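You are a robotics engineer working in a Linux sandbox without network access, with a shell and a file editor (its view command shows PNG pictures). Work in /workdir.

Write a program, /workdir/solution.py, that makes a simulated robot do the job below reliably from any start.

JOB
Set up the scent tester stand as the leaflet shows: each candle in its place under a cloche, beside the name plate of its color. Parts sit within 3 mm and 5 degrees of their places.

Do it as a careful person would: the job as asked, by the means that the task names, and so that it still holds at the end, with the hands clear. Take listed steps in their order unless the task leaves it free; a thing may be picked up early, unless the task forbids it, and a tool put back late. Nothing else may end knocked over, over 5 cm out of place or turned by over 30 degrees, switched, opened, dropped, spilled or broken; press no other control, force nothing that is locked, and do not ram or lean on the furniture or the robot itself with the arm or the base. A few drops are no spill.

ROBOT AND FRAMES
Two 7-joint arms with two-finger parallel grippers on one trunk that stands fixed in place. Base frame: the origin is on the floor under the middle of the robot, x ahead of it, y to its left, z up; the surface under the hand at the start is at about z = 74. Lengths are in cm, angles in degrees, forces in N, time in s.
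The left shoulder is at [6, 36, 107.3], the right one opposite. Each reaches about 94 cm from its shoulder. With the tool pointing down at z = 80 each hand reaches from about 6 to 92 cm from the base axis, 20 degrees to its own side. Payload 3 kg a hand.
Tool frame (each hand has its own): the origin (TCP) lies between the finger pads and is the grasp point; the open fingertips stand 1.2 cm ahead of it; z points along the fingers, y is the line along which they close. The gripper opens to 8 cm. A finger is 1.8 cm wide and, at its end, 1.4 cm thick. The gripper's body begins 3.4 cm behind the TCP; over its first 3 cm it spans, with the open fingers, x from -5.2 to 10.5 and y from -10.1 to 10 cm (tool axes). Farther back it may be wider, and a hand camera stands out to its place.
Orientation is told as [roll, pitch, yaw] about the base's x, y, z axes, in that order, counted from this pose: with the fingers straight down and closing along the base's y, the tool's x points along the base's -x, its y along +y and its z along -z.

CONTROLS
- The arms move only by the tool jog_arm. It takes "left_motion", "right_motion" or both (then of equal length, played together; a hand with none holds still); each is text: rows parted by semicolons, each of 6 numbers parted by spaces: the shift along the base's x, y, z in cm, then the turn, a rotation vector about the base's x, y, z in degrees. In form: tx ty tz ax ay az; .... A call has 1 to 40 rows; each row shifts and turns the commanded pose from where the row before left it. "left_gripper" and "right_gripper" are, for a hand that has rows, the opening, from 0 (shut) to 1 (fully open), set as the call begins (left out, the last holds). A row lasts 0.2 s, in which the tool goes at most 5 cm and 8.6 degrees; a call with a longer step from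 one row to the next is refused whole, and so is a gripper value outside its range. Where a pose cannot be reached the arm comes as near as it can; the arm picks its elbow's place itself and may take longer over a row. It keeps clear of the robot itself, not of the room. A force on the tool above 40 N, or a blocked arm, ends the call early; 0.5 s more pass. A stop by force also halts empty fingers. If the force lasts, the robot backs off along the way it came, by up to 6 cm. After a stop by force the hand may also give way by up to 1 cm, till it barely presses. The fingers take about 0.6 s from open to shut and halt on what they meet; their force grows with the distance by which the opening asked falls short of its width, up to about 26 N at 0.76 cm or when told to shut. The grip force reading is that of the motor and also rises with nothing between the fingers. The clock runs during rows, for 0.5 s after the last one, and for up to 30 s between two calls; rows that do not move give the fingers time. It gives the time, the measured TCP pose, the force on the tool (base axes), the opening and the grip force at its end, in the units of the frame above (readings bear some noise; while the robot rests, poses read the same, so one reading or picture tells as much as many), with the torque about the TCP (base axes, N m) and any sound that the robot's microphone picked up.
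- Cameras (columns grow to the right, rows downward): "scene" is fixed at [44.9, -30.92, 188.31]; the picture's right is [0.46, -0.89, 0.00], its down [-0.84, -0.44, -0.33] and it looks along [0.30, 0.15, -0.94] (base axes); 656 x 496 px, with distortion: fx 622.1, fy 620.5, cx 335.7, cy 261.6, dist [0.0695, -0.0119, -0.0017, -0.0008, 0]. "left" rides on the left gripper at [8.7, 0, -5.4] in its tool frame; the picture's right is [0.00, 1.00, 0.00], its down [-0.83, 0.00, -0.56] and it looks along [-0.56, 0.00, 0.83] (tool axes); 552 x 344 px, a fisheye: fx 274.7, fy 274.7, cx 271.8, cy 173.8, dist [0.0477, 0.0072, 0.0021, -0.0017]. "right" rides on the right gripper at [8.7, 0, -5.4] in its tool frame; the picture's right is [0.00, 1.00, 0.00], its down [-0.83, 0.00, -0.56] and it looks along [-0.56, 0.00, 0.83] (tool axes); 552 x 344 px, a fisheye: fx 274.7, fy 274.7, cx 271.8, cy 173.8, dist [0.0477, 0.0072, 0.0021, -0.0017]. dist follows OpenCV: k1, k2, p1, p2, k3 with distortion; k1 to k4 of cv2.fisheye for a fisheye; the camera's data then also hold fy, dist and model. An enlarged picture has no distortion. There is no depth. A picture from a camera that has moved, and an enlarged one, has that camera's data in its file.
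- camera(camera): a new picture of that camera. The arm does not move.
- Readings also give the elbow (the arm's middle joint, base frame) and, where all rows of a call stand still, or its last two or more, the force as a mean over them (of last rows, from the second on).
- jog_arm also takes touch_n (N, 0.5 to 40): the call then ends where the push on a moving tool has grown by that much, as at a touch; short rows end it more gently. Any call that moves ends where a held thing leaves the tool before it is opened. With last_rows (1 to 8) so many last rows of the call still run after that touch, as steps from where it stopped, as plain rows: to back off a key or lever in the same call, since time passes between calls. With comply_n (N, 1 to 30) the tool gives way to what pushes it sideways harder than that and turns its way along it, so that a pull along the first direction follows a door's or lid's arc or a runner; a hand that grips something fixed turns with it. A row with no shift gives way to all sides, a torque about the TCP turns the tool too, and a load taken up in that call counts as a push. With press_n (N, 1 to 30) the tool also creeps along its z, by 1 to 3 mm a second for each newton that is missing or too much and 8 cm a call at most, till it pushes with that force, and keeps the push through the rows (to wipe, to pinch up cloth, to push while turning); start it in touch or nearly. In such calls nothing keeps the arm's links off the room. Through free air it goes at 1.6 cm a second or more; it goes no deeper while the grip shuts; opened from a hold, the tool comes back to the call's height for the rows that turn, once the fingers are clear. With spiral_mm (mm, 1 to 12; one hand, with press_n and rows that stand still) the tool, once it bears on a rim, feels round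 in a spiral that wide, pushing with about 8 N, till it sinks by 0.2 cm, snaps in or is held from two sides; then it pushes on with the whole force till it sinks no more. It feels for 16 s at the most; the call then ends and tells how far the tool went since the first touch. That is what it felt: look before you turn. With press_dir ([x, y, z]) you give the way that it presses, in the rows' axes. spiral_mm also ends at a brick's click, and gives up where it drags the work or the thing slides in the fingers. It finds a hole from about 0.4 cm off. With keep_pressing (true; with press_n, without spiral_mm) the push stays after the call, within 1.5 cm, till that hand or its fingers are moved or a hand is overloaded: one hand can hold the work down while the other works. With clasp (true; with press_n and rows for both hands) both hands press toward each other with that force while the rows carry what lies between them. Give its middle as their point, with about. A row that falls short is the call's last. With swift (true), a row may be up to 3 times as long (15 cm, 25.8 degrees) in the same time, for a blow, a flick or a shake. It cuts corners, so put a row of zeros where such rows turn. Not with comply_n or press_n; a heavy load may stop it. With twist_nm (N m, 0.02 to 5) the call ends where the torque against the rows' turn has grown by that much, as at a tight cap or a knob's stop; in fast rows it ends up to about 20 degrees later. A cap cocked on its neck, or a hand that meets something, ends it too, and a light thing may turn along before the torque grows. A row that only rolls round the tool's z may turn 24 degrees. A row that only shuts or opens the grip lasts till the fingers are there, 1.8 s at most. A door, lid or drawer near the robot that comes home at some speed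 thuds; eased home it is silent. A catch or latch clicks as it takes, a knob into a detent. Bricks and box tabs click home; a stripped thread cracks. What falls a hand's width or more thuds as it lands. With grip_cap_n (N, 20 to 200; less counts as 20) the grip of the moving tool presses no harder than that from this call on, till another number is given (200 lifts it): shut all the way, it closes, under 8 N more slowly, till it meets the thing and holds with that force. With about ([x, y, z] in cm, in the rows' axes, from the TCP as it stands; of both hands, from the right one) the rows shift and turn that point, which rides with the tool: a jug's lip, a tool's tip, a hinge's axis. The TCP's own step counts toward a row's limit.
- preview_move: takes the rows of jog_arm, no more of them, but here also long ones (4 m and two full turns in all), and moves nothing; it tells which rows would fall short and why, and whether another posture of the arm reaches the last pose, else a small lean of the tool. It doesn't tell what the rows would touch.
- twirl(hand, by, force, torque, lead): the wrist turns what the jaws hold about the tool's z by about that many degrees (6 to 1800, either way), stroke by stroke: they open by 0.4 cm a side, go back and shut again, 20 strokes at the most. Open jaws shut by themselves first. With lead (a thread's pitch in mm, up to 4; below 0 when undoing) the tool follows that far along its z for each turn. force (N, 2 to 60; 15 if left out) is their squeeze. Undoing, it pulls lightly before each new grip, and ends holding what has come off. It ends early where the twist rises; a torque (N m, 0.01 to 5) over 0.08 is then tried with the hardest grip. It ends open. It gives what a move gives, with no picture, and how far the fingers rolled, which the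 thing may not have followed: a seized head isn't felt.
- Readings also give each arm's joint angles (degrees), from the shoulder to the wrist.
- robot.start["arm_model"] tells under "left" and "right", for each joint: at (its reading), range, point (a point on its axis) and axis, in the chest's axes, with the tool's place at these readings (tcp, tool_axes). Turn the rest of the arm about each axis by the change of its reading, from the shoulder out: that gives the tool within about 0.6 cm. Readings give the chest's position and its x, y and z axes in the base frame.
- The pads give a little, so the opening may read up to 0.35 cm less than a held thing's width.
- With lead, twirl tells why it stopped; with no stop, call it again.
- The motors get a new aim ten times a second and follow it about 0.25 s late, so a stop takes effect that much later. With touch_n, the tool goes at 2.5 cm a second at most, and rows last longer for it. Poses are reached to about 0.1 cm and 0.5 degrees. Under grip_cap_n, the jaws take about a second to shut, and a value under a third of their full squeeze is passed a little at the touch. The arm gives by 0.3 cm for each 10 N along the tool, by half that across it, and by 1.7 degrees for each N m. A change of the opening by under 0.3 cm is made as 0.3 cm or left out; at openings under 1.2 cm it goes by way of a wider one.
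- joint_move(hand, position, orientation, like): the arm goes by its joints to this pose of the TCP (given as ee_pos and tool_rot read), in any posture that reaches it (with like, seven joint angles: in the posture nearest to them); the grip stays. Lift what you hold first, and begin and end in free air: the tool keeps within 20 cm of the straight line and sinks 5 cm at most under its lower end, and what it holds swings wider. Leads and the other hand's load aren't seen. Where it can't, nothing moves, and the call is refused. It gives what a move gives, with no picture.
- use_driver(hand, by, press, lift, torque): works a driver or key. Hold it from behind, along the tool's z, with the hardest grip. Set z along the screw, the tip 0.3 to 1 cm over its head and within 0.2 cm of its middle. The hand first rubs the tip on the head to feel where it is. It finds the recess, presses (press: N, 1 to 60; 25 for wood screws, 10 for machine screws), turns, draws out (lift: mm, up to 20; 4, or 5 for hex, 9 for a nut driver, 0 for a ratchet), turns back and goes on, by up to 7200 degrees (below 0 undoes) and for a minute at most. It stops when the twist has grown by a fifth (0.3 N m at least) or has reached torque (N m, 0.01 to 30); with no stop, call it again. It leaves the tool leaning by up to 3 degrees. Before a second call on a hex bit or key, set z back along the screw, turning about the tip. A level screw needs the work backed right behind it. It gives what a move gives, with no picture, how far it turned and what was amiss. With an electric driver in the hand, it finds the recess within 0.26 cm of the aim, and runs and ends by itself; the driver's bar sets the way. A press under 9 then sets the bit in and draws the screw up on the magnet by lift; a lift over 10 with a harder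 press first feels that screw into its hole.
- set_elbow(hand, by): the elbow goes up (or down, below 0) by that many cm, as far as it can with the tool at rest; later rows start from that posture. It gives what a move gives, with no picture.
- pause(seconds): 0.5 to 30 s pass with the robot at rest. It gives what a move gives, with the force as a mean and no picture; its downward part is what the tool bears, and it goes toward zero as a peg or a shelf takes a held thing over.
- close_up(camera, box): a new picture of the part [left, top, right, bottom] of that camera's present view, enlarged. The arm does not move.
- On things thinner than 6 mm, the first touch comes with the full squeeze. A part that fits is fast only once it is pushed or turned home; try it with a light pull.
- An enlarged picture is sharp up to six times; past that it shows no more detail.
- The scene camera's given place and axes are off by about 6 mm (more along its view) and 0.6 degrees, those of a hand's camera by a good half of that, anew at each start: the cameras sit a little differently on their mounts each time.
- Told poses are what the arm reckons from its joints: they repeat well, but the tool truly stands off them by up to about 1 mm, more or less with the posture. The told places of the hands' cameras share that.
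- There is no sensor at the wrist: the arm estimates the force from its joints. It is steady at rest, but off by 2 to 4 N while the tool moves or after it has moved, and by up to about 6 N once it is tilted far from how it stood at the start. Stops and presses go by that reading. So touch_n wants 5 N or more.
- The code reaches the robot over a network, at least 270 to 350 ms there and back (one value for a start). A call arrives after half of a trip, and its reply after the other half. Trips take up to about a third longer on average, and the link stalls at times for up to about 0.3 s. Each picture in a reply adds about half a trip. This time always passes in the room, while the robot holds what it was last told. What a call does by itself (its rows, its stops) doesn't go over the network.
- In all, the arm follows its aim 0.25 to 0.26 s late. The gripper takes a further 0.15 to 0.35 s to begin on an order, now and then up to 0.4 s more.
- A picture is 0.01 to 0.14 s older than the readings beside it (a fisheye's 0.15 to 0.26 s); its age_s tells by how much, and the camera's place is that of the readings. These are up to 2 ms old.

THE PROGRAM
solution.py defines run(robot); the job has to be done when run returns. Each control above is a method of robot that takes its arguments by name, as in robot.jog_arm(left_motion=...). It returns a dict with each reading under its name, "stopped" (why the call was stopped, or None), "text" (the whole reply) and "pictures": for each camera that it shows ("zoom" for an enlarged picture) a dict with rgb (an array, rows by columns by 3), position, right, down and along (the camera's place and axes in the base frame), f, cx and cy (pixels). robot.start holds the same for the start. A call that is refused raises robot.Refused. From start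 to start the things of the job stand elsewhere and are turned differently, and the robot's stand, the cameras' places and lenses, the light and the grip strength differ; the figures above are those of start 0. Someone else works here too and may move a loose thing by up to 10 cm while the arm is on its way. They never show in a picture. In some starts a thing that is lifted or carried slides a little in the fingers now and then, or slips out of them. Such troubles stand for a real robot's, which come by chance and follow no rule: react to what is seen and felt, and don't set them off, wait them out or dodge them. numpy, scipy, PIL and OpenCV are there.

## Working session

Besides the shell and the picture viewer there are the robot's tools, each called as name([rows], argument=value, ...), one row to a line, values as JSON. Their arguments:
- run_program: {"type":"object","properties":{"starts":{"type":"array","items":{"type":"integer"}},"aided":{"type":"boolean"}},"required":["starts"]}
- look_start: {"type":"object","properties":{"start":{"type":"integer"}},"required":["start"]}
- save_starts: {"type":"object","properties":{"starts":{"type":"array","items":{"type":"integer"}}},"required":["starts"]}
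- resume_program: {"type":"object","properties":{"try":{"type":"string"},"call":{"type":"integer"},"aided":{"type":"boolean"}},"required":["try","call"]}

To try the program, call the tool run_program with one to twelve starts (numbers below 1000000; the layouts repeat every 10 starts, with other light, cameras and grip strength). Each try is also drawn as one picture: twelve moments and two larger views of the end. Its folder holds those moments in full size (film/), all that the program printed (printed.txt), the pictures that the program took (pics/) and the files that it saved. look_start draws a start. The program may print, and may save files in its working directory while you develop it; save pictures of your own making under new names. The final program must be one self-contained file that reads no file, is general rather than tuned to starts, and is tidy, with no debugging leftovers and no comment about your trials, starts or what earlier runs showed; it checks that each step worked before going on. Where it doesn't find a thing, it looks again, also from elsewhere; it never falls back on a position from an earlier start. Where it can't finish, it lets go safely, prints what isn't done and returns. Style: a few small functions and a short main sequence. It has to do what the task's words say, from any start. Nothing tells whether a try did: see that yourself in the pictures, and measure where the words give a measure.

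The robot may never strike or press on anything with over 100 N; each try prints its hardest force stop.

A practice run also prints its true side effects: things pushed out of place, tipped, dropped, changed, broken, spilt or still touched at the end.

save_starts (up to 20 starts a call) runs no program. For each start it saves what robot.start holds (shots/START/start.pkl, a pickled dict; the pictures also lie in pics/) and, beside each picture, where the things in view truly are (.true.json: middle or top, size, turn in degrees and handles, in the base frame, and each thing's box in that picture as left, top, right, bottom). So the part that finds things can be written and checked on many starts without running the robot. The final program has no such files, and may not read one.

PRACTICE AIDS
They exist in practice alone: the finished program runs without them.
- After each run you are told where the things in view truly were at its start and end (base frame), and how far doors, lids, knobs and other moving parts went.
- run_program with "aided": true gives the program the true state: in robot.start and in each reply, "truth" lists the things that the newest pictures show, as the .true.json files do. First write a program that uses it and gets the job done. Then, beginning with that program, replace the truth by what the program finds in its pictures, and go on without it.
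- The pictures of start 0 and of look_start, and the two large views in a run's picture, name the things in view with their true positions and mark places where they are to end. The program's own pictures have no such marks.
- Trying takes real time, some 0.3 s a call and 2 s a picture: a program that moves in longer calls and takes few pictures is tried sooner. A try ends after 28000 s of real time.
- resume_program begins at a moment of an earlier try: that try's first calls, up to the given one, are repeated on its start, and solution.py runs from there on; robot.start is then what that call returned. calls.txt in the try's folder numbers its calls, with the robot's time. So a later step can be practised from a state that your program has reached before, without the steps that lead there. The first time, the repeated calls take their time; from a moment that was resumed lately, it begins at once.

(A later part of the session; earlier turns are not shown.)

```bash
cd /workdir && cat src/f_plan.py
```

```text
# ---------------------------------------------------------------- choosing grips and places

# A hold: the tool's yaw on the part, the width between the pads, their x and y, and the height of the fingertips;
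# what it costs, the pitches that the tool may have, and by how much less the fingers open to let go than to take.
Hold = namedtuple("Hold", "yaw width x y tips cost pitches snug",
                  defaults=(0, (0, 10, -10, 18, -18, 25, -25, 30, 35), 0))


def plate_holds(width):
    """Holds on a plate that stands on an edge of some width: by its faces, or by its two upright edges."""
    by_faces = [Hold(yaw, 0.3, 0, 0, tips, 1 + tips ** 2 / 2) for yaw in (0, 180) for tips in (1.1, 1.8, 2.4, 3)]
    return by_faces + [Hold(90, width, 0, 0, tips, 1 + tips ** 2 / 2, snug=0.55) for tips in (1.1, 1.8, 2.4, 3, 3.4)]


HOLDS = {
    "side": [Hold(90, 0.9, 0, y, 7, (1.7 - y) / 2) for y in (1.7, 0.3)],
    "tier": [Hold(0, 5.8, x, 0, 0.25, abs(x) / 5) for x in (0, -2, 2, -4, 4)],
    "header": [Hold(yaw, 0.6, 0, 0, tips, tips) for yaw in (0, 180) for tips in (1, 2.4)],
    "plate": plate_holds(4.4), "plate on its head": plate_holds(4.4), "plate on its side": plate_holds(4),
    "candle": [Hold(0, 3.8, -0.25, 0, 0.7), Hold(0, 3.8, -0.25, 0, 1.2, 1.5)],
    "cloche": [Hold(0, 1.54, 0, 0, 4.9)],
    "cup": [Hold(0, 3.6, 0, 0, 1.2)],
    # The first, slanting holds on a lying plate can stand it up; the others can only move and turn it.
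    "lying plate": [Hold(90, 4.4, 0, y, 0.08, y, [-45, -49]) for y in (0, 1)] + [
        Hold(yaw, 4.4 if yaw % 180 else 4, x, y, 0.08, abs(x + y)) for yaw in (0, 90, 180, 270) for off in (0, -1, 1, -2, 2)
        for x, y in [(0, off) if yaw % 180 else (off, 0)]],
    "lying candle": [Hold(yaw, 3.8, 0, 0, 0.6) for yaw in (90, 270)],
    "lying cloche": [Hold(yaw, 4.82, 0, -0.5, 1.35, pitches=(0, 18, -18, 32, -35, -57)) for yaw in (90, 270)],
}
PINCH = Hold(0, 0.6, 12.2, 0, 2.1, pitches=[0])  # on the near end of a header that is too far off for upright fingers
Plan = namedtuple("Plan", "cost hand hold gap grip start end")  # start and end are turns of the part, in its own axes


def turns(part):
    """The turns that leave a part looking the same."""
    return [flat(0, 0, 0, yaw) for yaw in range(0, 360, 15 if part.round else 180 if part.kind == "tier" else 360)]


def leans():
    """The header as it will lie between leaning pads, which press it a little to the back wall of its rack."""
    return [pose((0, 0.15, 0)) @ about((0, 0, 3.15), "x", angle) for angle in range(12, 30)]


def tilts(part):
    """A round part on the edge of its foot, from where it falls upright."""
    return [turn @ about((0, part.shape.solids[0, 3], 0), "x", -24) for turn in turns(part)]


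def topples(part):
    """An upended plate at a slant, from where it falls flat."""
    rest = resting(part.kind, part.T)
    return [inv(rest) @ about((0, 0, 0), "x", angle) @ rest for angle in (-12, 12)]


def rolls():
    """A plate that is in its slot with one corner raised, which makes room for a finger beside the next plate."""
    return [pose((0.05 * x, 0, 0)) @ about((2.2 * x, 0, 0), "y", 7 * x) for x in (-1, 1)]


def fingers_at(x, y, tips, yaw, pitch):
    """The tool pose whose fingertips come down to some height."""
    return aimed((x, y, tips + 1.2 * np.cos(np.radians(pitch)) + 0.9 * abs(np.sin(np.radians(pitch)))), yaw, pitch)


def strain(hand, T, gap, solids):
    """What it costs to bring a hand down to a pose and up again; inf if it can't be done."""
    if not reaches(hand, T, 0.1):
        return np.inf
    room = np.inf
    for height in (0, 1.5, 4, 8, 12):
        room = np.minimum(room, solids.room(arm_balls(hand, drawn_in(hand, above(T, height)), gap)))
        if room.min() < 0.04:
            return np.inf
    return solids.care @ np.maximum(1 - room, 0) ** 2 + wrist_turn(hand, T) / 300 + (not reaches(hand, T, 0.35))


def easiest(hand, T, options, grip, gap, solids):
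    """Of some turns of a part at a pose, the one at which a grip costs least, and that cost."""
    costs = [strain(hand, T @ turn @ grip, gap, solids) + 30 * (1 - turn[2, 2]) + 4 * turn[2, 3] for turn in options]
    return options[np.argmin(costs)], min(costs)


def takes(part, start, others):
    """The ways to take a part that stands at a pose among others, the easiest first."""
    far = part.kind == "header" and start[0, 3] > 88
    solids, found = Solids([*others, Part(part.kind, start)]), []
    holds, rest = [PINCH] if far else HOLDS[posture(part.kind, start)], resting(part.kind, start)
    for hand, (hold, pitch) in product(HANDS, [(hold, pitch) for hold in holds for pitch in hold.pitches]):
        grip = inv(rest) @ fingers_at(hold.x, hold.y, hold.tips, hold.yaw, pitch)
        gap = max(hold.width + 0.8, 2.5 if far else 2)
        turn, cost = easiest(hand, start, leans() if far else turns(part), grip, gap, solids)
        if cost < np.inf:
            found.append(Plan(cost + hold.cost + abs(pitch) / 15, hand, hold, gap, grip, turn, None))
    return sorted(found, key=lambda plan: plan.cost)


def plan_move(bench, part, ways, end):
    """Of some ways to take a part, the easiest to bring it to a pose with, or None."""
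    best, options = None, turns(part)
    if part.round and lies(part.T) and not lies(end):
        options = tilts(part)
    elif upended(part.kind, end):
        options = topples(part)
    elif part.kind == "plate" and end[2, 3] > bench.table + 4.4:
        options += rolls()
    for plan in ways:
        if best is None or plan.cost < best.cost:
            gap = plan.gap - plan.hold.snug
            turn, cost = easiest(plan.hand, end, options, plan.grip, gap, Solids(bench.around(part)))
            if plan.cost + cost < (best.cost if best else np.inf):
                best = plan._replace(cost=plan.cost + cost, end=turn)
    return best


def cheapest(options):
    """What follows the lowest cost in some options; nothing if none can be done."""
    return min((option for option in options if option[0] < np.inf), key=lambda option: option[0], default=[])[1:]


def plan_push(bench, part):
    """The hand, and its first and last pose, that push a fallen part toward where there is more room; or nothing."""
    others, things, points, options = Solids(bench.around(part)), Solids(bench.around(part)[1:]), part.points(), []
    solids, middle = Solids(bench.around(part) + [part]), points.mean(0)
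    for angle, length, offset in product(yaw_of(part.T) + np.arange(0, 360, 30), (4, 9), (0, -1.5, 1.5)):
        way, aside = rot("z", angle).T[:2]
        swept = points + np.linspace(0.5 * way, length * way, 10)[:, None] + 0.5 * UP
        if others.distance(swept).min() < 0.1 or swept[..., 0].min() < 58:
            continue
        gain = min(things.distance(middle + length * way + 5 * UP)[0], 12) - swept[-1, 0, 0] / 4 - abs(offset)
        rear = min(points[np.abs((points - middle) @ aside - offset) < 1], key=lambda point: point @ way)
        spot = (middle + offset * aside + ((rear - middle) @ way) * way)[:2]
        tips = max(points[:, 2].min(), rear[2] - 0.5) if part.kind == "plate" else points[:, 2].min()
        for hand, turn, pitch, back in product(HANDS, range(0, 360, 90), (0, 15, -15, 30, -30, -45), (1.2, 2)):
            T = fingers_at(*spot - back * way[:2], tips, angle + turn, pitch)
            if T[:3, 2] @ way < 0.1 and strain(hand, above(T, 0.3), 0, solids) < np.inf:
                end = shifted(T, (length + back - 1) * way)
                cost = sum(strain(hand, above(P, 0.3), 0, others) for P in blend(T, end, (0, 0.5, 1)))
                options.append((cost + abs(pitch) / 30 - back - gain, hand, T, end))
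    return cheapest(options)


def plan_nudge(bench, plate, seat):
    """The hand, and its first and last pose, that bring a plate that leans in its slot upright; or nothing."""
    way, options = -np.sign(plate.T[:3, 2] @ seat[:3, 1]) * seat[:3, 1], []
    for hand, yaw, pitch, tips in product(HANDS, (90, 270), (0, 10, -10, 18, -18, 25, -25), (3.2, 3.5)):
        T = seat @ fingers_at(0, 0, tips, yaw, pitch)
        rim = apply(T, list(product((-0.9, 0.9), [0], np.linspace(-1, 1.2, 23)))) - seat[:3, 3]
        end = shifted(T, -((rim[rim[:, 2] < 4] @ way).max() + 0.15) * way)
        start = shifted(end, -1.1 * way)
        cost = sum(strain(hand, P, 0, Solids(bench.around(plate))) for P in (start, end))
        options.append((cost + strain(hand, start, 0, Solids([plate])) + 3 * tips, hand, start, end))
    return cheapest(options)


def free_places(bench, part, rest, keep_off=()):
    """Poses on the table with room all round for a part that rests in some way, the nearest first."""
    middle, solids = bench.stand[0].T[1, 3], Solids([*bench.around(part)[1:], *keep_off])
    places, yaws = [], [-90] if part.kind in LYING and not lies(rest) else [0, 180, -90]
    for x, y, yaw in product(range(59, 80, 3), np.arange(-58, 56, 2) + middle, yaws):
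        T = flat(x, y, bench.table, yaw) @ rest
        points = part.points(T)[::3]
        room = solids.distance(points).min()
        if room > 2 and points[:, 0].min() > 56 and np.abs(points[:, 1] - middle).max() < 62:
            places.append((norm(T[:2, 3] - part.T[:2, 3]) - 10 * min(room, 6), T))
    return [T for _, T in sorted(places, key=lambda place: place[0])][::4]
```

```bash
cd /workdir && cat src/g_job.py
```

```text
# ---------------------------------------------------------------- handling

ENTRY = {  # how far a part goes down once it has met its seat
    "side": 1.1, "tier": 1.4, "header": 3.1, "plate": 0.8, "candle": 0.6, "cloche": 2.5, "cup": 1.0}
PUSH = {"side": 12, "tier": 12, "header": 12}  # force that ends a descent, if not the gentle one
GENTLE = 8


def near(part, goal, beside, off=0.3):
    """Whether all of a part's foot is no more than so far beside, and so far above or below, where it belongs."""
    foot = part.shape.pieces[part.shape.pieces[:, 0, 2] == 0, 0]
    miss = apply(part.T, foot) - apply(goal, foot)
    return norm(miss[:, :2]).max() < beside and np.abs(miss[:, 2]).max() < off


def holds(bench, plan, slack=0.4):
    """Whether the fingers squeeze something that is as wide as the plan says, or a little wider."""
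    width = plan.hold.width
    return bench.squeezes(plan.hand) and max(width - 0.5, width / 3) < bench.gap(plan.hand) < width + slack


def check_held(bench, part, plan, supports=()):
    """Finds where the part now sits in the fingers."""
    pivot = 2 if plan.hold is PINCH else 1 if supports and not part.round else 0.15  # else it is hard to see
    spread = (CLAMPED if plan.hold.width < 1 else HELD) * [1, 1, 1, 1, pivot, 1]
    if not holds(bench, plan):
        raise Trouble(f"the {part.name} is not in the fingers")
    bench.measure(part, plan.hand, supports, spread, bench.tool(plan.hand))


def ease_out(bench, header, hand):
    """Raises the pinched header's far end, then its near end. It rights itself in the pads as it leaves the rack."""
    slant = np.arccos(-bench.tool(hand)[2, 2]) - np.radians(3)
    for _ in range(4):  # the gap is narrower than this while the header leans on the rack's rim, where it would jam
        if bench.gap(hand) < 0.57 / np.cos(slant) + 1.55 * np.tan(slant):
            bench.follow(hand, [shifted(bench.tool(hand), 0.12 * header.T[:3, 1])])
    tool, corner = bench.tool(hand), (13.5, 0, 1.1)
    poses = [header.T @ about(corner, "y", angle) @ inv(header.T) @ tool for angle in np.linspace(0, 9, 6)[1:]]
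    for back, up in [(0, 0.4)] * 2 + [(0.15, 0.2)] * 4 + [(0.4, 0.8)] * 3:
        poses.append(shifted(poses[-1], header.T[:3, :3] @ [0, -back, up]))
    bench.follow(hand, poses)


def confirm(bench, part, view):
    """Makes sure that a part and its neighbours still stand where they did."""
    before = part.T
    if bench.refit(part, [view]) < SEEN or not near(part, before, 1):
        bench.put(part, before)
        raise Trouble(f"the {part.name} is not where it was")
    bench.review([view], part)
    if bench.lost:
        raise Trouble(f"the {bench.lost[0].name} is not where it was")


def pick(bench, part, plan, goal):
    """Looks at a part that is bound for a pose, takes it and lifts it."""
    hand = plan.hand
    confirm(bench, part, bench.visit(hand, above(part.T @ plan.start @ plan.grip, 12), gap=plan.gap,
                                     grip_cap_n=30 if part.kind in ("side", "tier") else 20))
    T, part.route = part.T @ plan.start @ plan.grip, [part.T, goal @ plan.end]
    touch = {} if plan.hold is PINCH else {"touch_n": GENTLE}
    there = (bench.glide(hand, above(T, 3.5), pace=1.5)
             and bench.glide(hand, above(T, -0.2 if lies(part.T) else 0), pace=0.4, **touch))
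    if not there and norm(between(bench.tool(hand), T)[:3]) > 0.4:
        raise Trouble(f"the fingers met something at the {part.name}")
    bench.shut(hand)
    if not holds(bench, plan, slack=plan.gap):
        raise Trouble(f"the fingers missed the {part.name}")
    if plan.hold is PINCH:
        ease_out(bench, part, hand)
    bench.glide(hand, above(bench.tool(hand), 4), pace=0.7)
    part.T = bench.tool(hand) @ inv(plan.grip)
    bench.load = (part, plan, part.route[plan.hold is PINCH])
    check_held(bench, part, plan)


def carry(bench, part, hand, goal, far=False, **options):
    """Moves a hand so that its part comes to a pose."""
    grip = inv(part.T) @ bench.tool(hand)
    try:
        if far:
            bench.travel(hand, drawn_in(hand, goal @ grip), part)
        else:
            bench.glide(hand, goal @ grip, **options)
    finally:
        part.T = bench.tool(hand) @ inv(grip)


def release(bench, plan):
    bench.set_gap(plan.hand, max(plan.gap - plan.hold.snug, bench.gap(plan.hand) + 0.35))
    bench.load, tool = None, bench.tool(plan.hand)
    clear = above(tool, 3) if tool[2, 2] < -0.6 else tool @ pose(-4 * UP)
    bench.glide(plan.hand, clear, above(clear, 7), pace=1)


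def set_down(bench, part, plan, place):
    """Stands the held part at a place; one that is held by its end comes down on its other end first."""
    hand, goal = plan.hand, place @ about((13.5, 0, 0), "y", -3 * (plan.hold is PINCH))
    carry(bench, part, hand, above(goal, 5), far=True)
    check_held(bench, part, plan)
    carry(bench, part, hand, above(goal, 1.5), pace=1)
    carry(bench, part, hand, above(goal, -0.6), pace=0.15, touch_n=GENTLE)
    release(bench, plan)
    part.T = place


def roomiest(bench, part, plan, seat):
    """The turn at which the fingers, as they really hold a round part, have most room at its seat."""
    off_centre = between(plan.grip, inv(part.T) @ bench.tool(plan.hand))[:3] * [1, 1, 0]
    options = [plan.end @ flat(0, 0, 0, yaw) for yaw in (0, -3, 3, -6, 6, -9, 9)]
    return easiest(plan.hand, seat, options, shifted(plan.grip, off_centre), plan.gap, Solids(bench.around(part)))[0]


def lower(bench, part, plan, seat, supports):
    """Lines the held part up just over its seat by both cameras, and lowers it. Tells whether it is home."""
    hand, entry = plan.hand, ENTRY[part.kind]

    def goal(height=0.0):
        return above(seat() @ plan.end, height)

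    def home():
        return near(part, goal(), 0.2 if part.clear else 0.45, min(0.3 + entry / 10, 0.45))

    for _ in range(3):
        carry(bench, part, hand, goal(entry + 0.5), pace=0.5, touch_n=GENTLE)
        check_held(bench, part, plan, supports)
        if near(part, goal(entry + 0.5), 0.2, 0.35):
            break
    carry(bench, part, hand, goal(entry + 0.3), pace=0.2)
    carry(bench, part, hand, goal(-0.15 if part.clear else -0.3), pace=0.2, touch_n=PUSH.get(part.kind, GENTLE))
    check_held(bench, part, plan, supports)
    if not part.clear and not home() and near(part, goal(), 0.45, entry + 0.15):  # it bears on its seat's rim
        bench.follow(hand, [bench.tool(hand)] * 2, press_n=10, spiral_mm=3.5, press_dir=[0, 0, -1])
        check_held(bench, part, plan, supports)
    return home()


def insert(bench, part, plan, seat, supports):
    """Brings the held part over its seat while the other hand watches, and lets go once it is home."""
    hand, entry, goal = plan.hand, ENTRY[part.kind], seat() @ plan.end
    carry(bench, part, hand, above(goal, entry + 2.5), far=True)
    tool = goal @ inv(part.T) @ bench.tool(hand)
    tools = [tool, bench.tool(hand), above(tool, 10)]
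    bench.travel(OTHER[hand], bench.viewpoint(OTHER[hand], part, above(goal, entry / 2), tools), gap=8)
    for _ in range(4):
        check_held(bench, part, plan, supports)
        if part.round:
            plan = plan._replace(end=roomiest(bench, part, plan, seat()))
        if lower(bench, part, plan, seat, supports):
            break
        carry(bench, part, hand, above(part.T, entry + 0.5), pace=0.5)
    else:
        bench.lost.append(bench.stand[0])
        raise Trouble(f"the {part.name} does not go home")
    release(bench, plan)
    part.T = seat()
    bench.measure(part, hand, supports, SEATED.get(part.kind, PLACED))
    if not near(part, seat(), 0.25 if part.clear else 0.3):
        raise Trouble(f"the {part.name} does not sit right")


def let_go(bench):
    """Stands what a hand still holds at a safe place, and takes both hands out of the way."""
    if bench.load and holds(bench, bench.load[1]):
        part, plan, place = bench.load
        carry(bench, part, plan.hand, above(part.T, 4), pace=1)
        bench.go_home(OTHER[plan.hand])
        try:
            set_down(bench, part, plan, place)
        except Trouble:
            bench.glide(plan.hand, above(bench.tool(plan.hand), -6), pace=0.3, touch_n=GENTLE)
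    bench.load = None
    for hand in HANDS:
        if bench.gap(hand) < 7.5 and bench.squeezes(hand):
            bench.set_gap(hand, bench.gap(hand) + 0.8)
    bench.go_home(*sorted(HANDS, key=lambda hand: -bench.tool(hand)[2, 3]))


def persist(bench, part, step):
    """Repeats a step till it says that it is done; after trouble the part is looked for anew."""
    for _ in range(7):
        try:
            if bench.lost:
                let_go(bench)
            for other in list(dict.fromkeys(bench.lost)):
                bench.find_again(other)
            bench.lost = []
            if step():
                return
        except Trouble as trouble:
            print(f"Trying again: {trouble}.")
            bench.lost.append(part)
    raise Stuck(f"the {part.name} could not be moved")


def push(bench, part, hand, start, end):
    """Pushes a fallen part along what it lies on, with shut fingers."""
    confirm(bench, part, bench.visit(hand, above(start, 12), gap=0))
    if bench.glide(hand, above(start, 3), pace=1.5):
        bench.glide(hand, above(start, -0.1), pace=0.2, touch_n=GENTLE)
    if bench.tool(hand)[2, 3] < start[2, 3] + 0.5:
        bench.glide(hand, shifted(bench.tool(hand), between(start, end)[:3] + 0.1 * UP), pace=0.4, touch_n=15)
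        part.T = shifted(part.T, between(start, bench.tool(hand))[:3] * [0.9, 0.9, 0])
    bench.glide(hand, above(bench.tool(hand), 6), pace=1)
    if Solids(bench.stand).distance(start[:3, 3]) < 6:
        bench.lost.append(bench.stand[0])  # it is light enough to have gone along


def ways_to_take(bench, part):
    """The ways to take a part. While there is none, the loose things that crowd it, or a hand at it, are moved."""
    ways = takes(part, part.T, bench.around(part))
    if ways:
        return ways
    loose = [other for other in bench.parts if other.round and other is not part and other not in bench.stand]
    hands = [bench.part(plan.hand, above(part.T @ plan.start @ plan.grip, -depth))
             for plan in takes(part, part.T, bench.around(part, *loose))[:1] for depth in (0, 4, 8)]
    room = {other: Solids([part, *hands[:1]]).distance(other.points()).min() for other in loose}
    for other in sorted(loose, key=room.get):
        if not ways and room[other] < 3 and takes(other, other.T, bench.around(other)):
            put_aside(bench, other, keep_off=hands)
            ways = takes(part, part.T, bench.around(part))
    return ways


def put_aside(bench, part, places=(), keep_off=(), then=None):
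    """Moves a part to one of some places or to a free one; if asked, to one from where it can go on to a pose."""
    def step():
        ways = ways_to_take(bench, part)
        for place in [*places, *free_places(bench, part, resting(part.kind, part.T), keep_off)]:
            plan = plan_move(bench, part, ways, place)
            if plan and (then is None or plan_move(bench, part, takes(part, place, bench.around(part)), then)):
                pick(bench, part, plan, place)
                set_down(bench, part, plan, place @ plan.end)
                if lies(part.route[0]):
                    bench.lost.append(part)  # it settles as it is let go
                return True
        shove = lies(part.T) and plan_push(bench, part)
        if shove:
            push(bench, part, *shove)
        raise Trouble(f"there was no room to take the {part.name}")
    persist(bench, part, step)


def install(bench, part, seat, supports):
    """Puts a part in its seat, which is a function of the supports as they stand."""
    def step():
        if not part.round and any(near(part, seat() @ turn, 0.3) for turn in turns(part)):
            return True
        if upended(part.kind, part.T):
            return put_aside(bench, part)
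        if lies(part.T):
            places = free_places(bench, part, np.eye(4))[:5]
            return put_aside(bench, part, places, then=places[0])
        plan = plan_move(bench, part, ways_to_take(bench, part), seat())
        if plan is None:
            return put_aside(bench, part, then=seat())
        pick(bench, part, plan, seat())
        insert(bench, part, plan, seat, supports)
        return True
    persist(bench, part, step)
    bench.stand.append(part)
    part.seat, part.supports = seat, supports
    if part.kind == "plate":
        part.T, part.care = seat(), 3  # its slot tells its place better than pictures do
    return part


def faults(bench, parts):
    """Looks at some placed parts, and gives those that are gone or out of place, and the plates that lean."""
    shares = bench.look_over(parts)
    amiss = [part for part in parts if shares[part] < GONE or not near(part, part.seat(), 0.35, 0.5)]
    plates = [part for part in parts if part.kind == "plate" and part not in amiss]
    return amiss, [plate for plate in plates if abs(plate.T[:3, 2] @ plate.seat()[:3, 1]) > np.radians(3.7)]


def nudge(bench, hand, start, end):
    bench.visit(hand, above(start, 10), gap=0)
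    if bench.glide(hand, above(start, 2), pace=1.5) and bench.glide(hand, start, pace=0.3, touch_n=GENTLE):
        bench.glide(hand, end, end, start, pace=0.15)
    bench.glide(hand, above(bench.tool(hand), 8), pace=1)


def inspect(bench, *kinds):
    """Puts right the placed parts of some kinds that have been disturbed since. Gives those that still are."""
    parts = [part for part in bench.stand if part.kind in kinds]
    for rounds_left in (2, 1, 0):
        amiss, leaning = faults(bench, parts)
        if not (rounds_left and amiss + leaning):
            return amiss + leaning
        for way in filter(None, (plan_nudge(bench, plate, plate.seat()) for plate in leaning)):
            nudge(bench, *way)
        for part in amiss:
            bench.stand.remove(part)
            bench.lost.append(part)
            install(bench, part, part.seat, part.supports)


def slide_base(bench, base):
    """Clears the way and draws the base, by its round well, square to the robot and near enough for both arms."""
    def sweep(y):
        near, square = flat(66.8, y, bench.table, yaw_of(base.T)), flat(66.8, y, bench.table, -90)
        return [moved(A, between(A, B) * share) for A, B in ((base.T, near), (near, square))
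                for share in np.linspace(0, 1, int(norm(between(A, B)) / 0.8) + 2)[1:]]

    def in_way(poses):
        swept = Solids([Part("base", T) for T in poses])
        return [p for p in bench.around(base)[1:] if swept.distance(p.points()).min() < (1 if p.round else 0.4)]

    def step():
        poses = min((sweep(base.T[1, 3] + dy) for dy in (0, -1, 1, -2, 2, -3)),
                    key=lambda poses: sum(1 if p.round else 99 for p in in_way(poses)))
        for part in in_way(poses):
            put_aside(bench, part, keep_off=[Part("base", T) for T in [base.T, *poses[::4], poses[-1]]])
        solids, passed = Solids(bench.around(base)), (base.T, poses[len(poses) // 2], poses[-1])
        hooks = [(hand, aimed(WELL + [0, 0, 1.8], yaw)) for hand in HANDS for yaw in range(0, 360, 30)]
        hand, hook = min(hooks, key=lambda h: sum(strain(h[0], T @ h[1], 1, solids) for T in passed))
        confirm(bench, base, bench.visit(hand, above(base.T @ hook, 15), gap=0, grip_cap_n=200))
        T = base.T @ hook
        if not (bench.glide(hand, above(T, 3)) and bench.glide(hand, T, pace=0.2, touch_n=GENTLE)):
            raise Trouble("the fingers missed the base's well")
        bench.set_gap(hand, 2)
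        bench.follow(hand, [T @ hook for T in sweep(poses[-1][1, 3])])
        base.T = bench.tool(hand) @ inv(hook)
        base.T = flat(*base.T[:2, 3], bench.table, yaw_of(base.T))
        bench.set_gap(hand, 0)
        bench.glide(hand, above(bench.tool(hand), 4), pace=1)
        if bench.refit(base, [bench.visit(hand, viewing(base.T[:3, 3], 0, 0, 30), gap=8)], reach=2) < SEEN:
            raise Trouble("the base did not follow")
        return near(base, poses[-1], 1)
    persist(bench, base, step)


# ---------------------------------------------------------------- the job


def on(support, place):
    return lambda: support.T @ pose(place)


def across(sides, place):
    """A seat that spans the same place on the left and on the right side."""
    def seat():
        left, right = (apply(side.T, place) for side in sides)
        return flat(*(left + right) / 2, np.degrees(np.arctan2(*(right - left)[1::-1])))
    return seat


def bring_forward(bench, base):
    """Moves the loose things that would be hard to get at once the frame stands."""
    frame = [Part("side", base.T @ pose(GROOVE * [x, 1, 1])) for x in (-1, 1)]
    frame.append(Part("header", base.T @ pose(GROOVE * [0, 1, 1] + NOTCH)))

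    def handy(part, T):
        return any(plan.cost < 3 for plan in takes(part, T, frame + bench.around(part)[:1]))

    for part in [part for part in bench.parts if part.round and not handy(part, part.T)]:
        places = (T for T in free_places(bench, part, np.eye(4)) if T[0, 3] < 72 and handy(part, T))
        put_aside(bench, part, list(islice(places, 3)))


def assemble(bench):
    bench.survey()
    base, header = bench.stand[0], bench.kit("header")[0]
    slide_base(bench, base)
    put_aside(bench, header, [base.T @ pose(LEDGE)])  # once the sides stand, the arm can't get at the header's rack
    bring_forward(bench, base)
    sides = [install(bench, side, on(base, GROOVE * [x, 1, 1]), [base])
             for x, side in zip((-1, 1), sorted(bench.kit("side"), key=lambda part: -part.T[1, 3]))]
    low, high = (install(bench, tier, across(sides, step), [base, *sides])
                 for tier, step in zip(bench.kit("tier"), STEPS))
    install(bench, header, across(sides, NOTCH), [high, *sides])
    places = {"green": (low, 1), "purple": (low, -1), "pink": (high, 1), "yellow": (high, -1)}
    for kind, place in (("plate", SLOT), ("candle", DISH)):
        for colour, (tier, x) in places.items():
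            install(bench, bench.kit(kind, colour)[0], on(tier, place * [x, 1, 1]), [base, tier])
    inspect(bench, "plate", "candle")
    for tier, x in places.values():
        cloche = min(bench.kit("cloche"), key=lambda part: norm(part.T[:3, 3] - base.T[:3, 3]))
        install(bench, cloche, on(tier, (DISH[0] * x, 0, 1.2)), [base, tier])
    install(bench, bench.kit("cup")[0], on(base, WELL), [base, low])
    disturbed = inspect(bench, "plate", "cloche")
    if disturbed:
        raise Stuck(f"the {' and the '.join(part.name for part in disturbed)} could not be set right")


def run(robot):
    bench = Bench(robot)
    try:
        assemble(bench)
        print("The stand is set up.")
    except (Trouble, Stuck, robot.Refused) as trouble:
        left = [part.name for part in bench.parts if part not in bench.stand and "rack" not in part.kind]
        print(f"The stand is not finished, as {trouble}." + f" Still to be placed: {', '.join(left)}." * bool(left))
    with suppress(Trouble, robot.Refused):
        let_go(bench)
```

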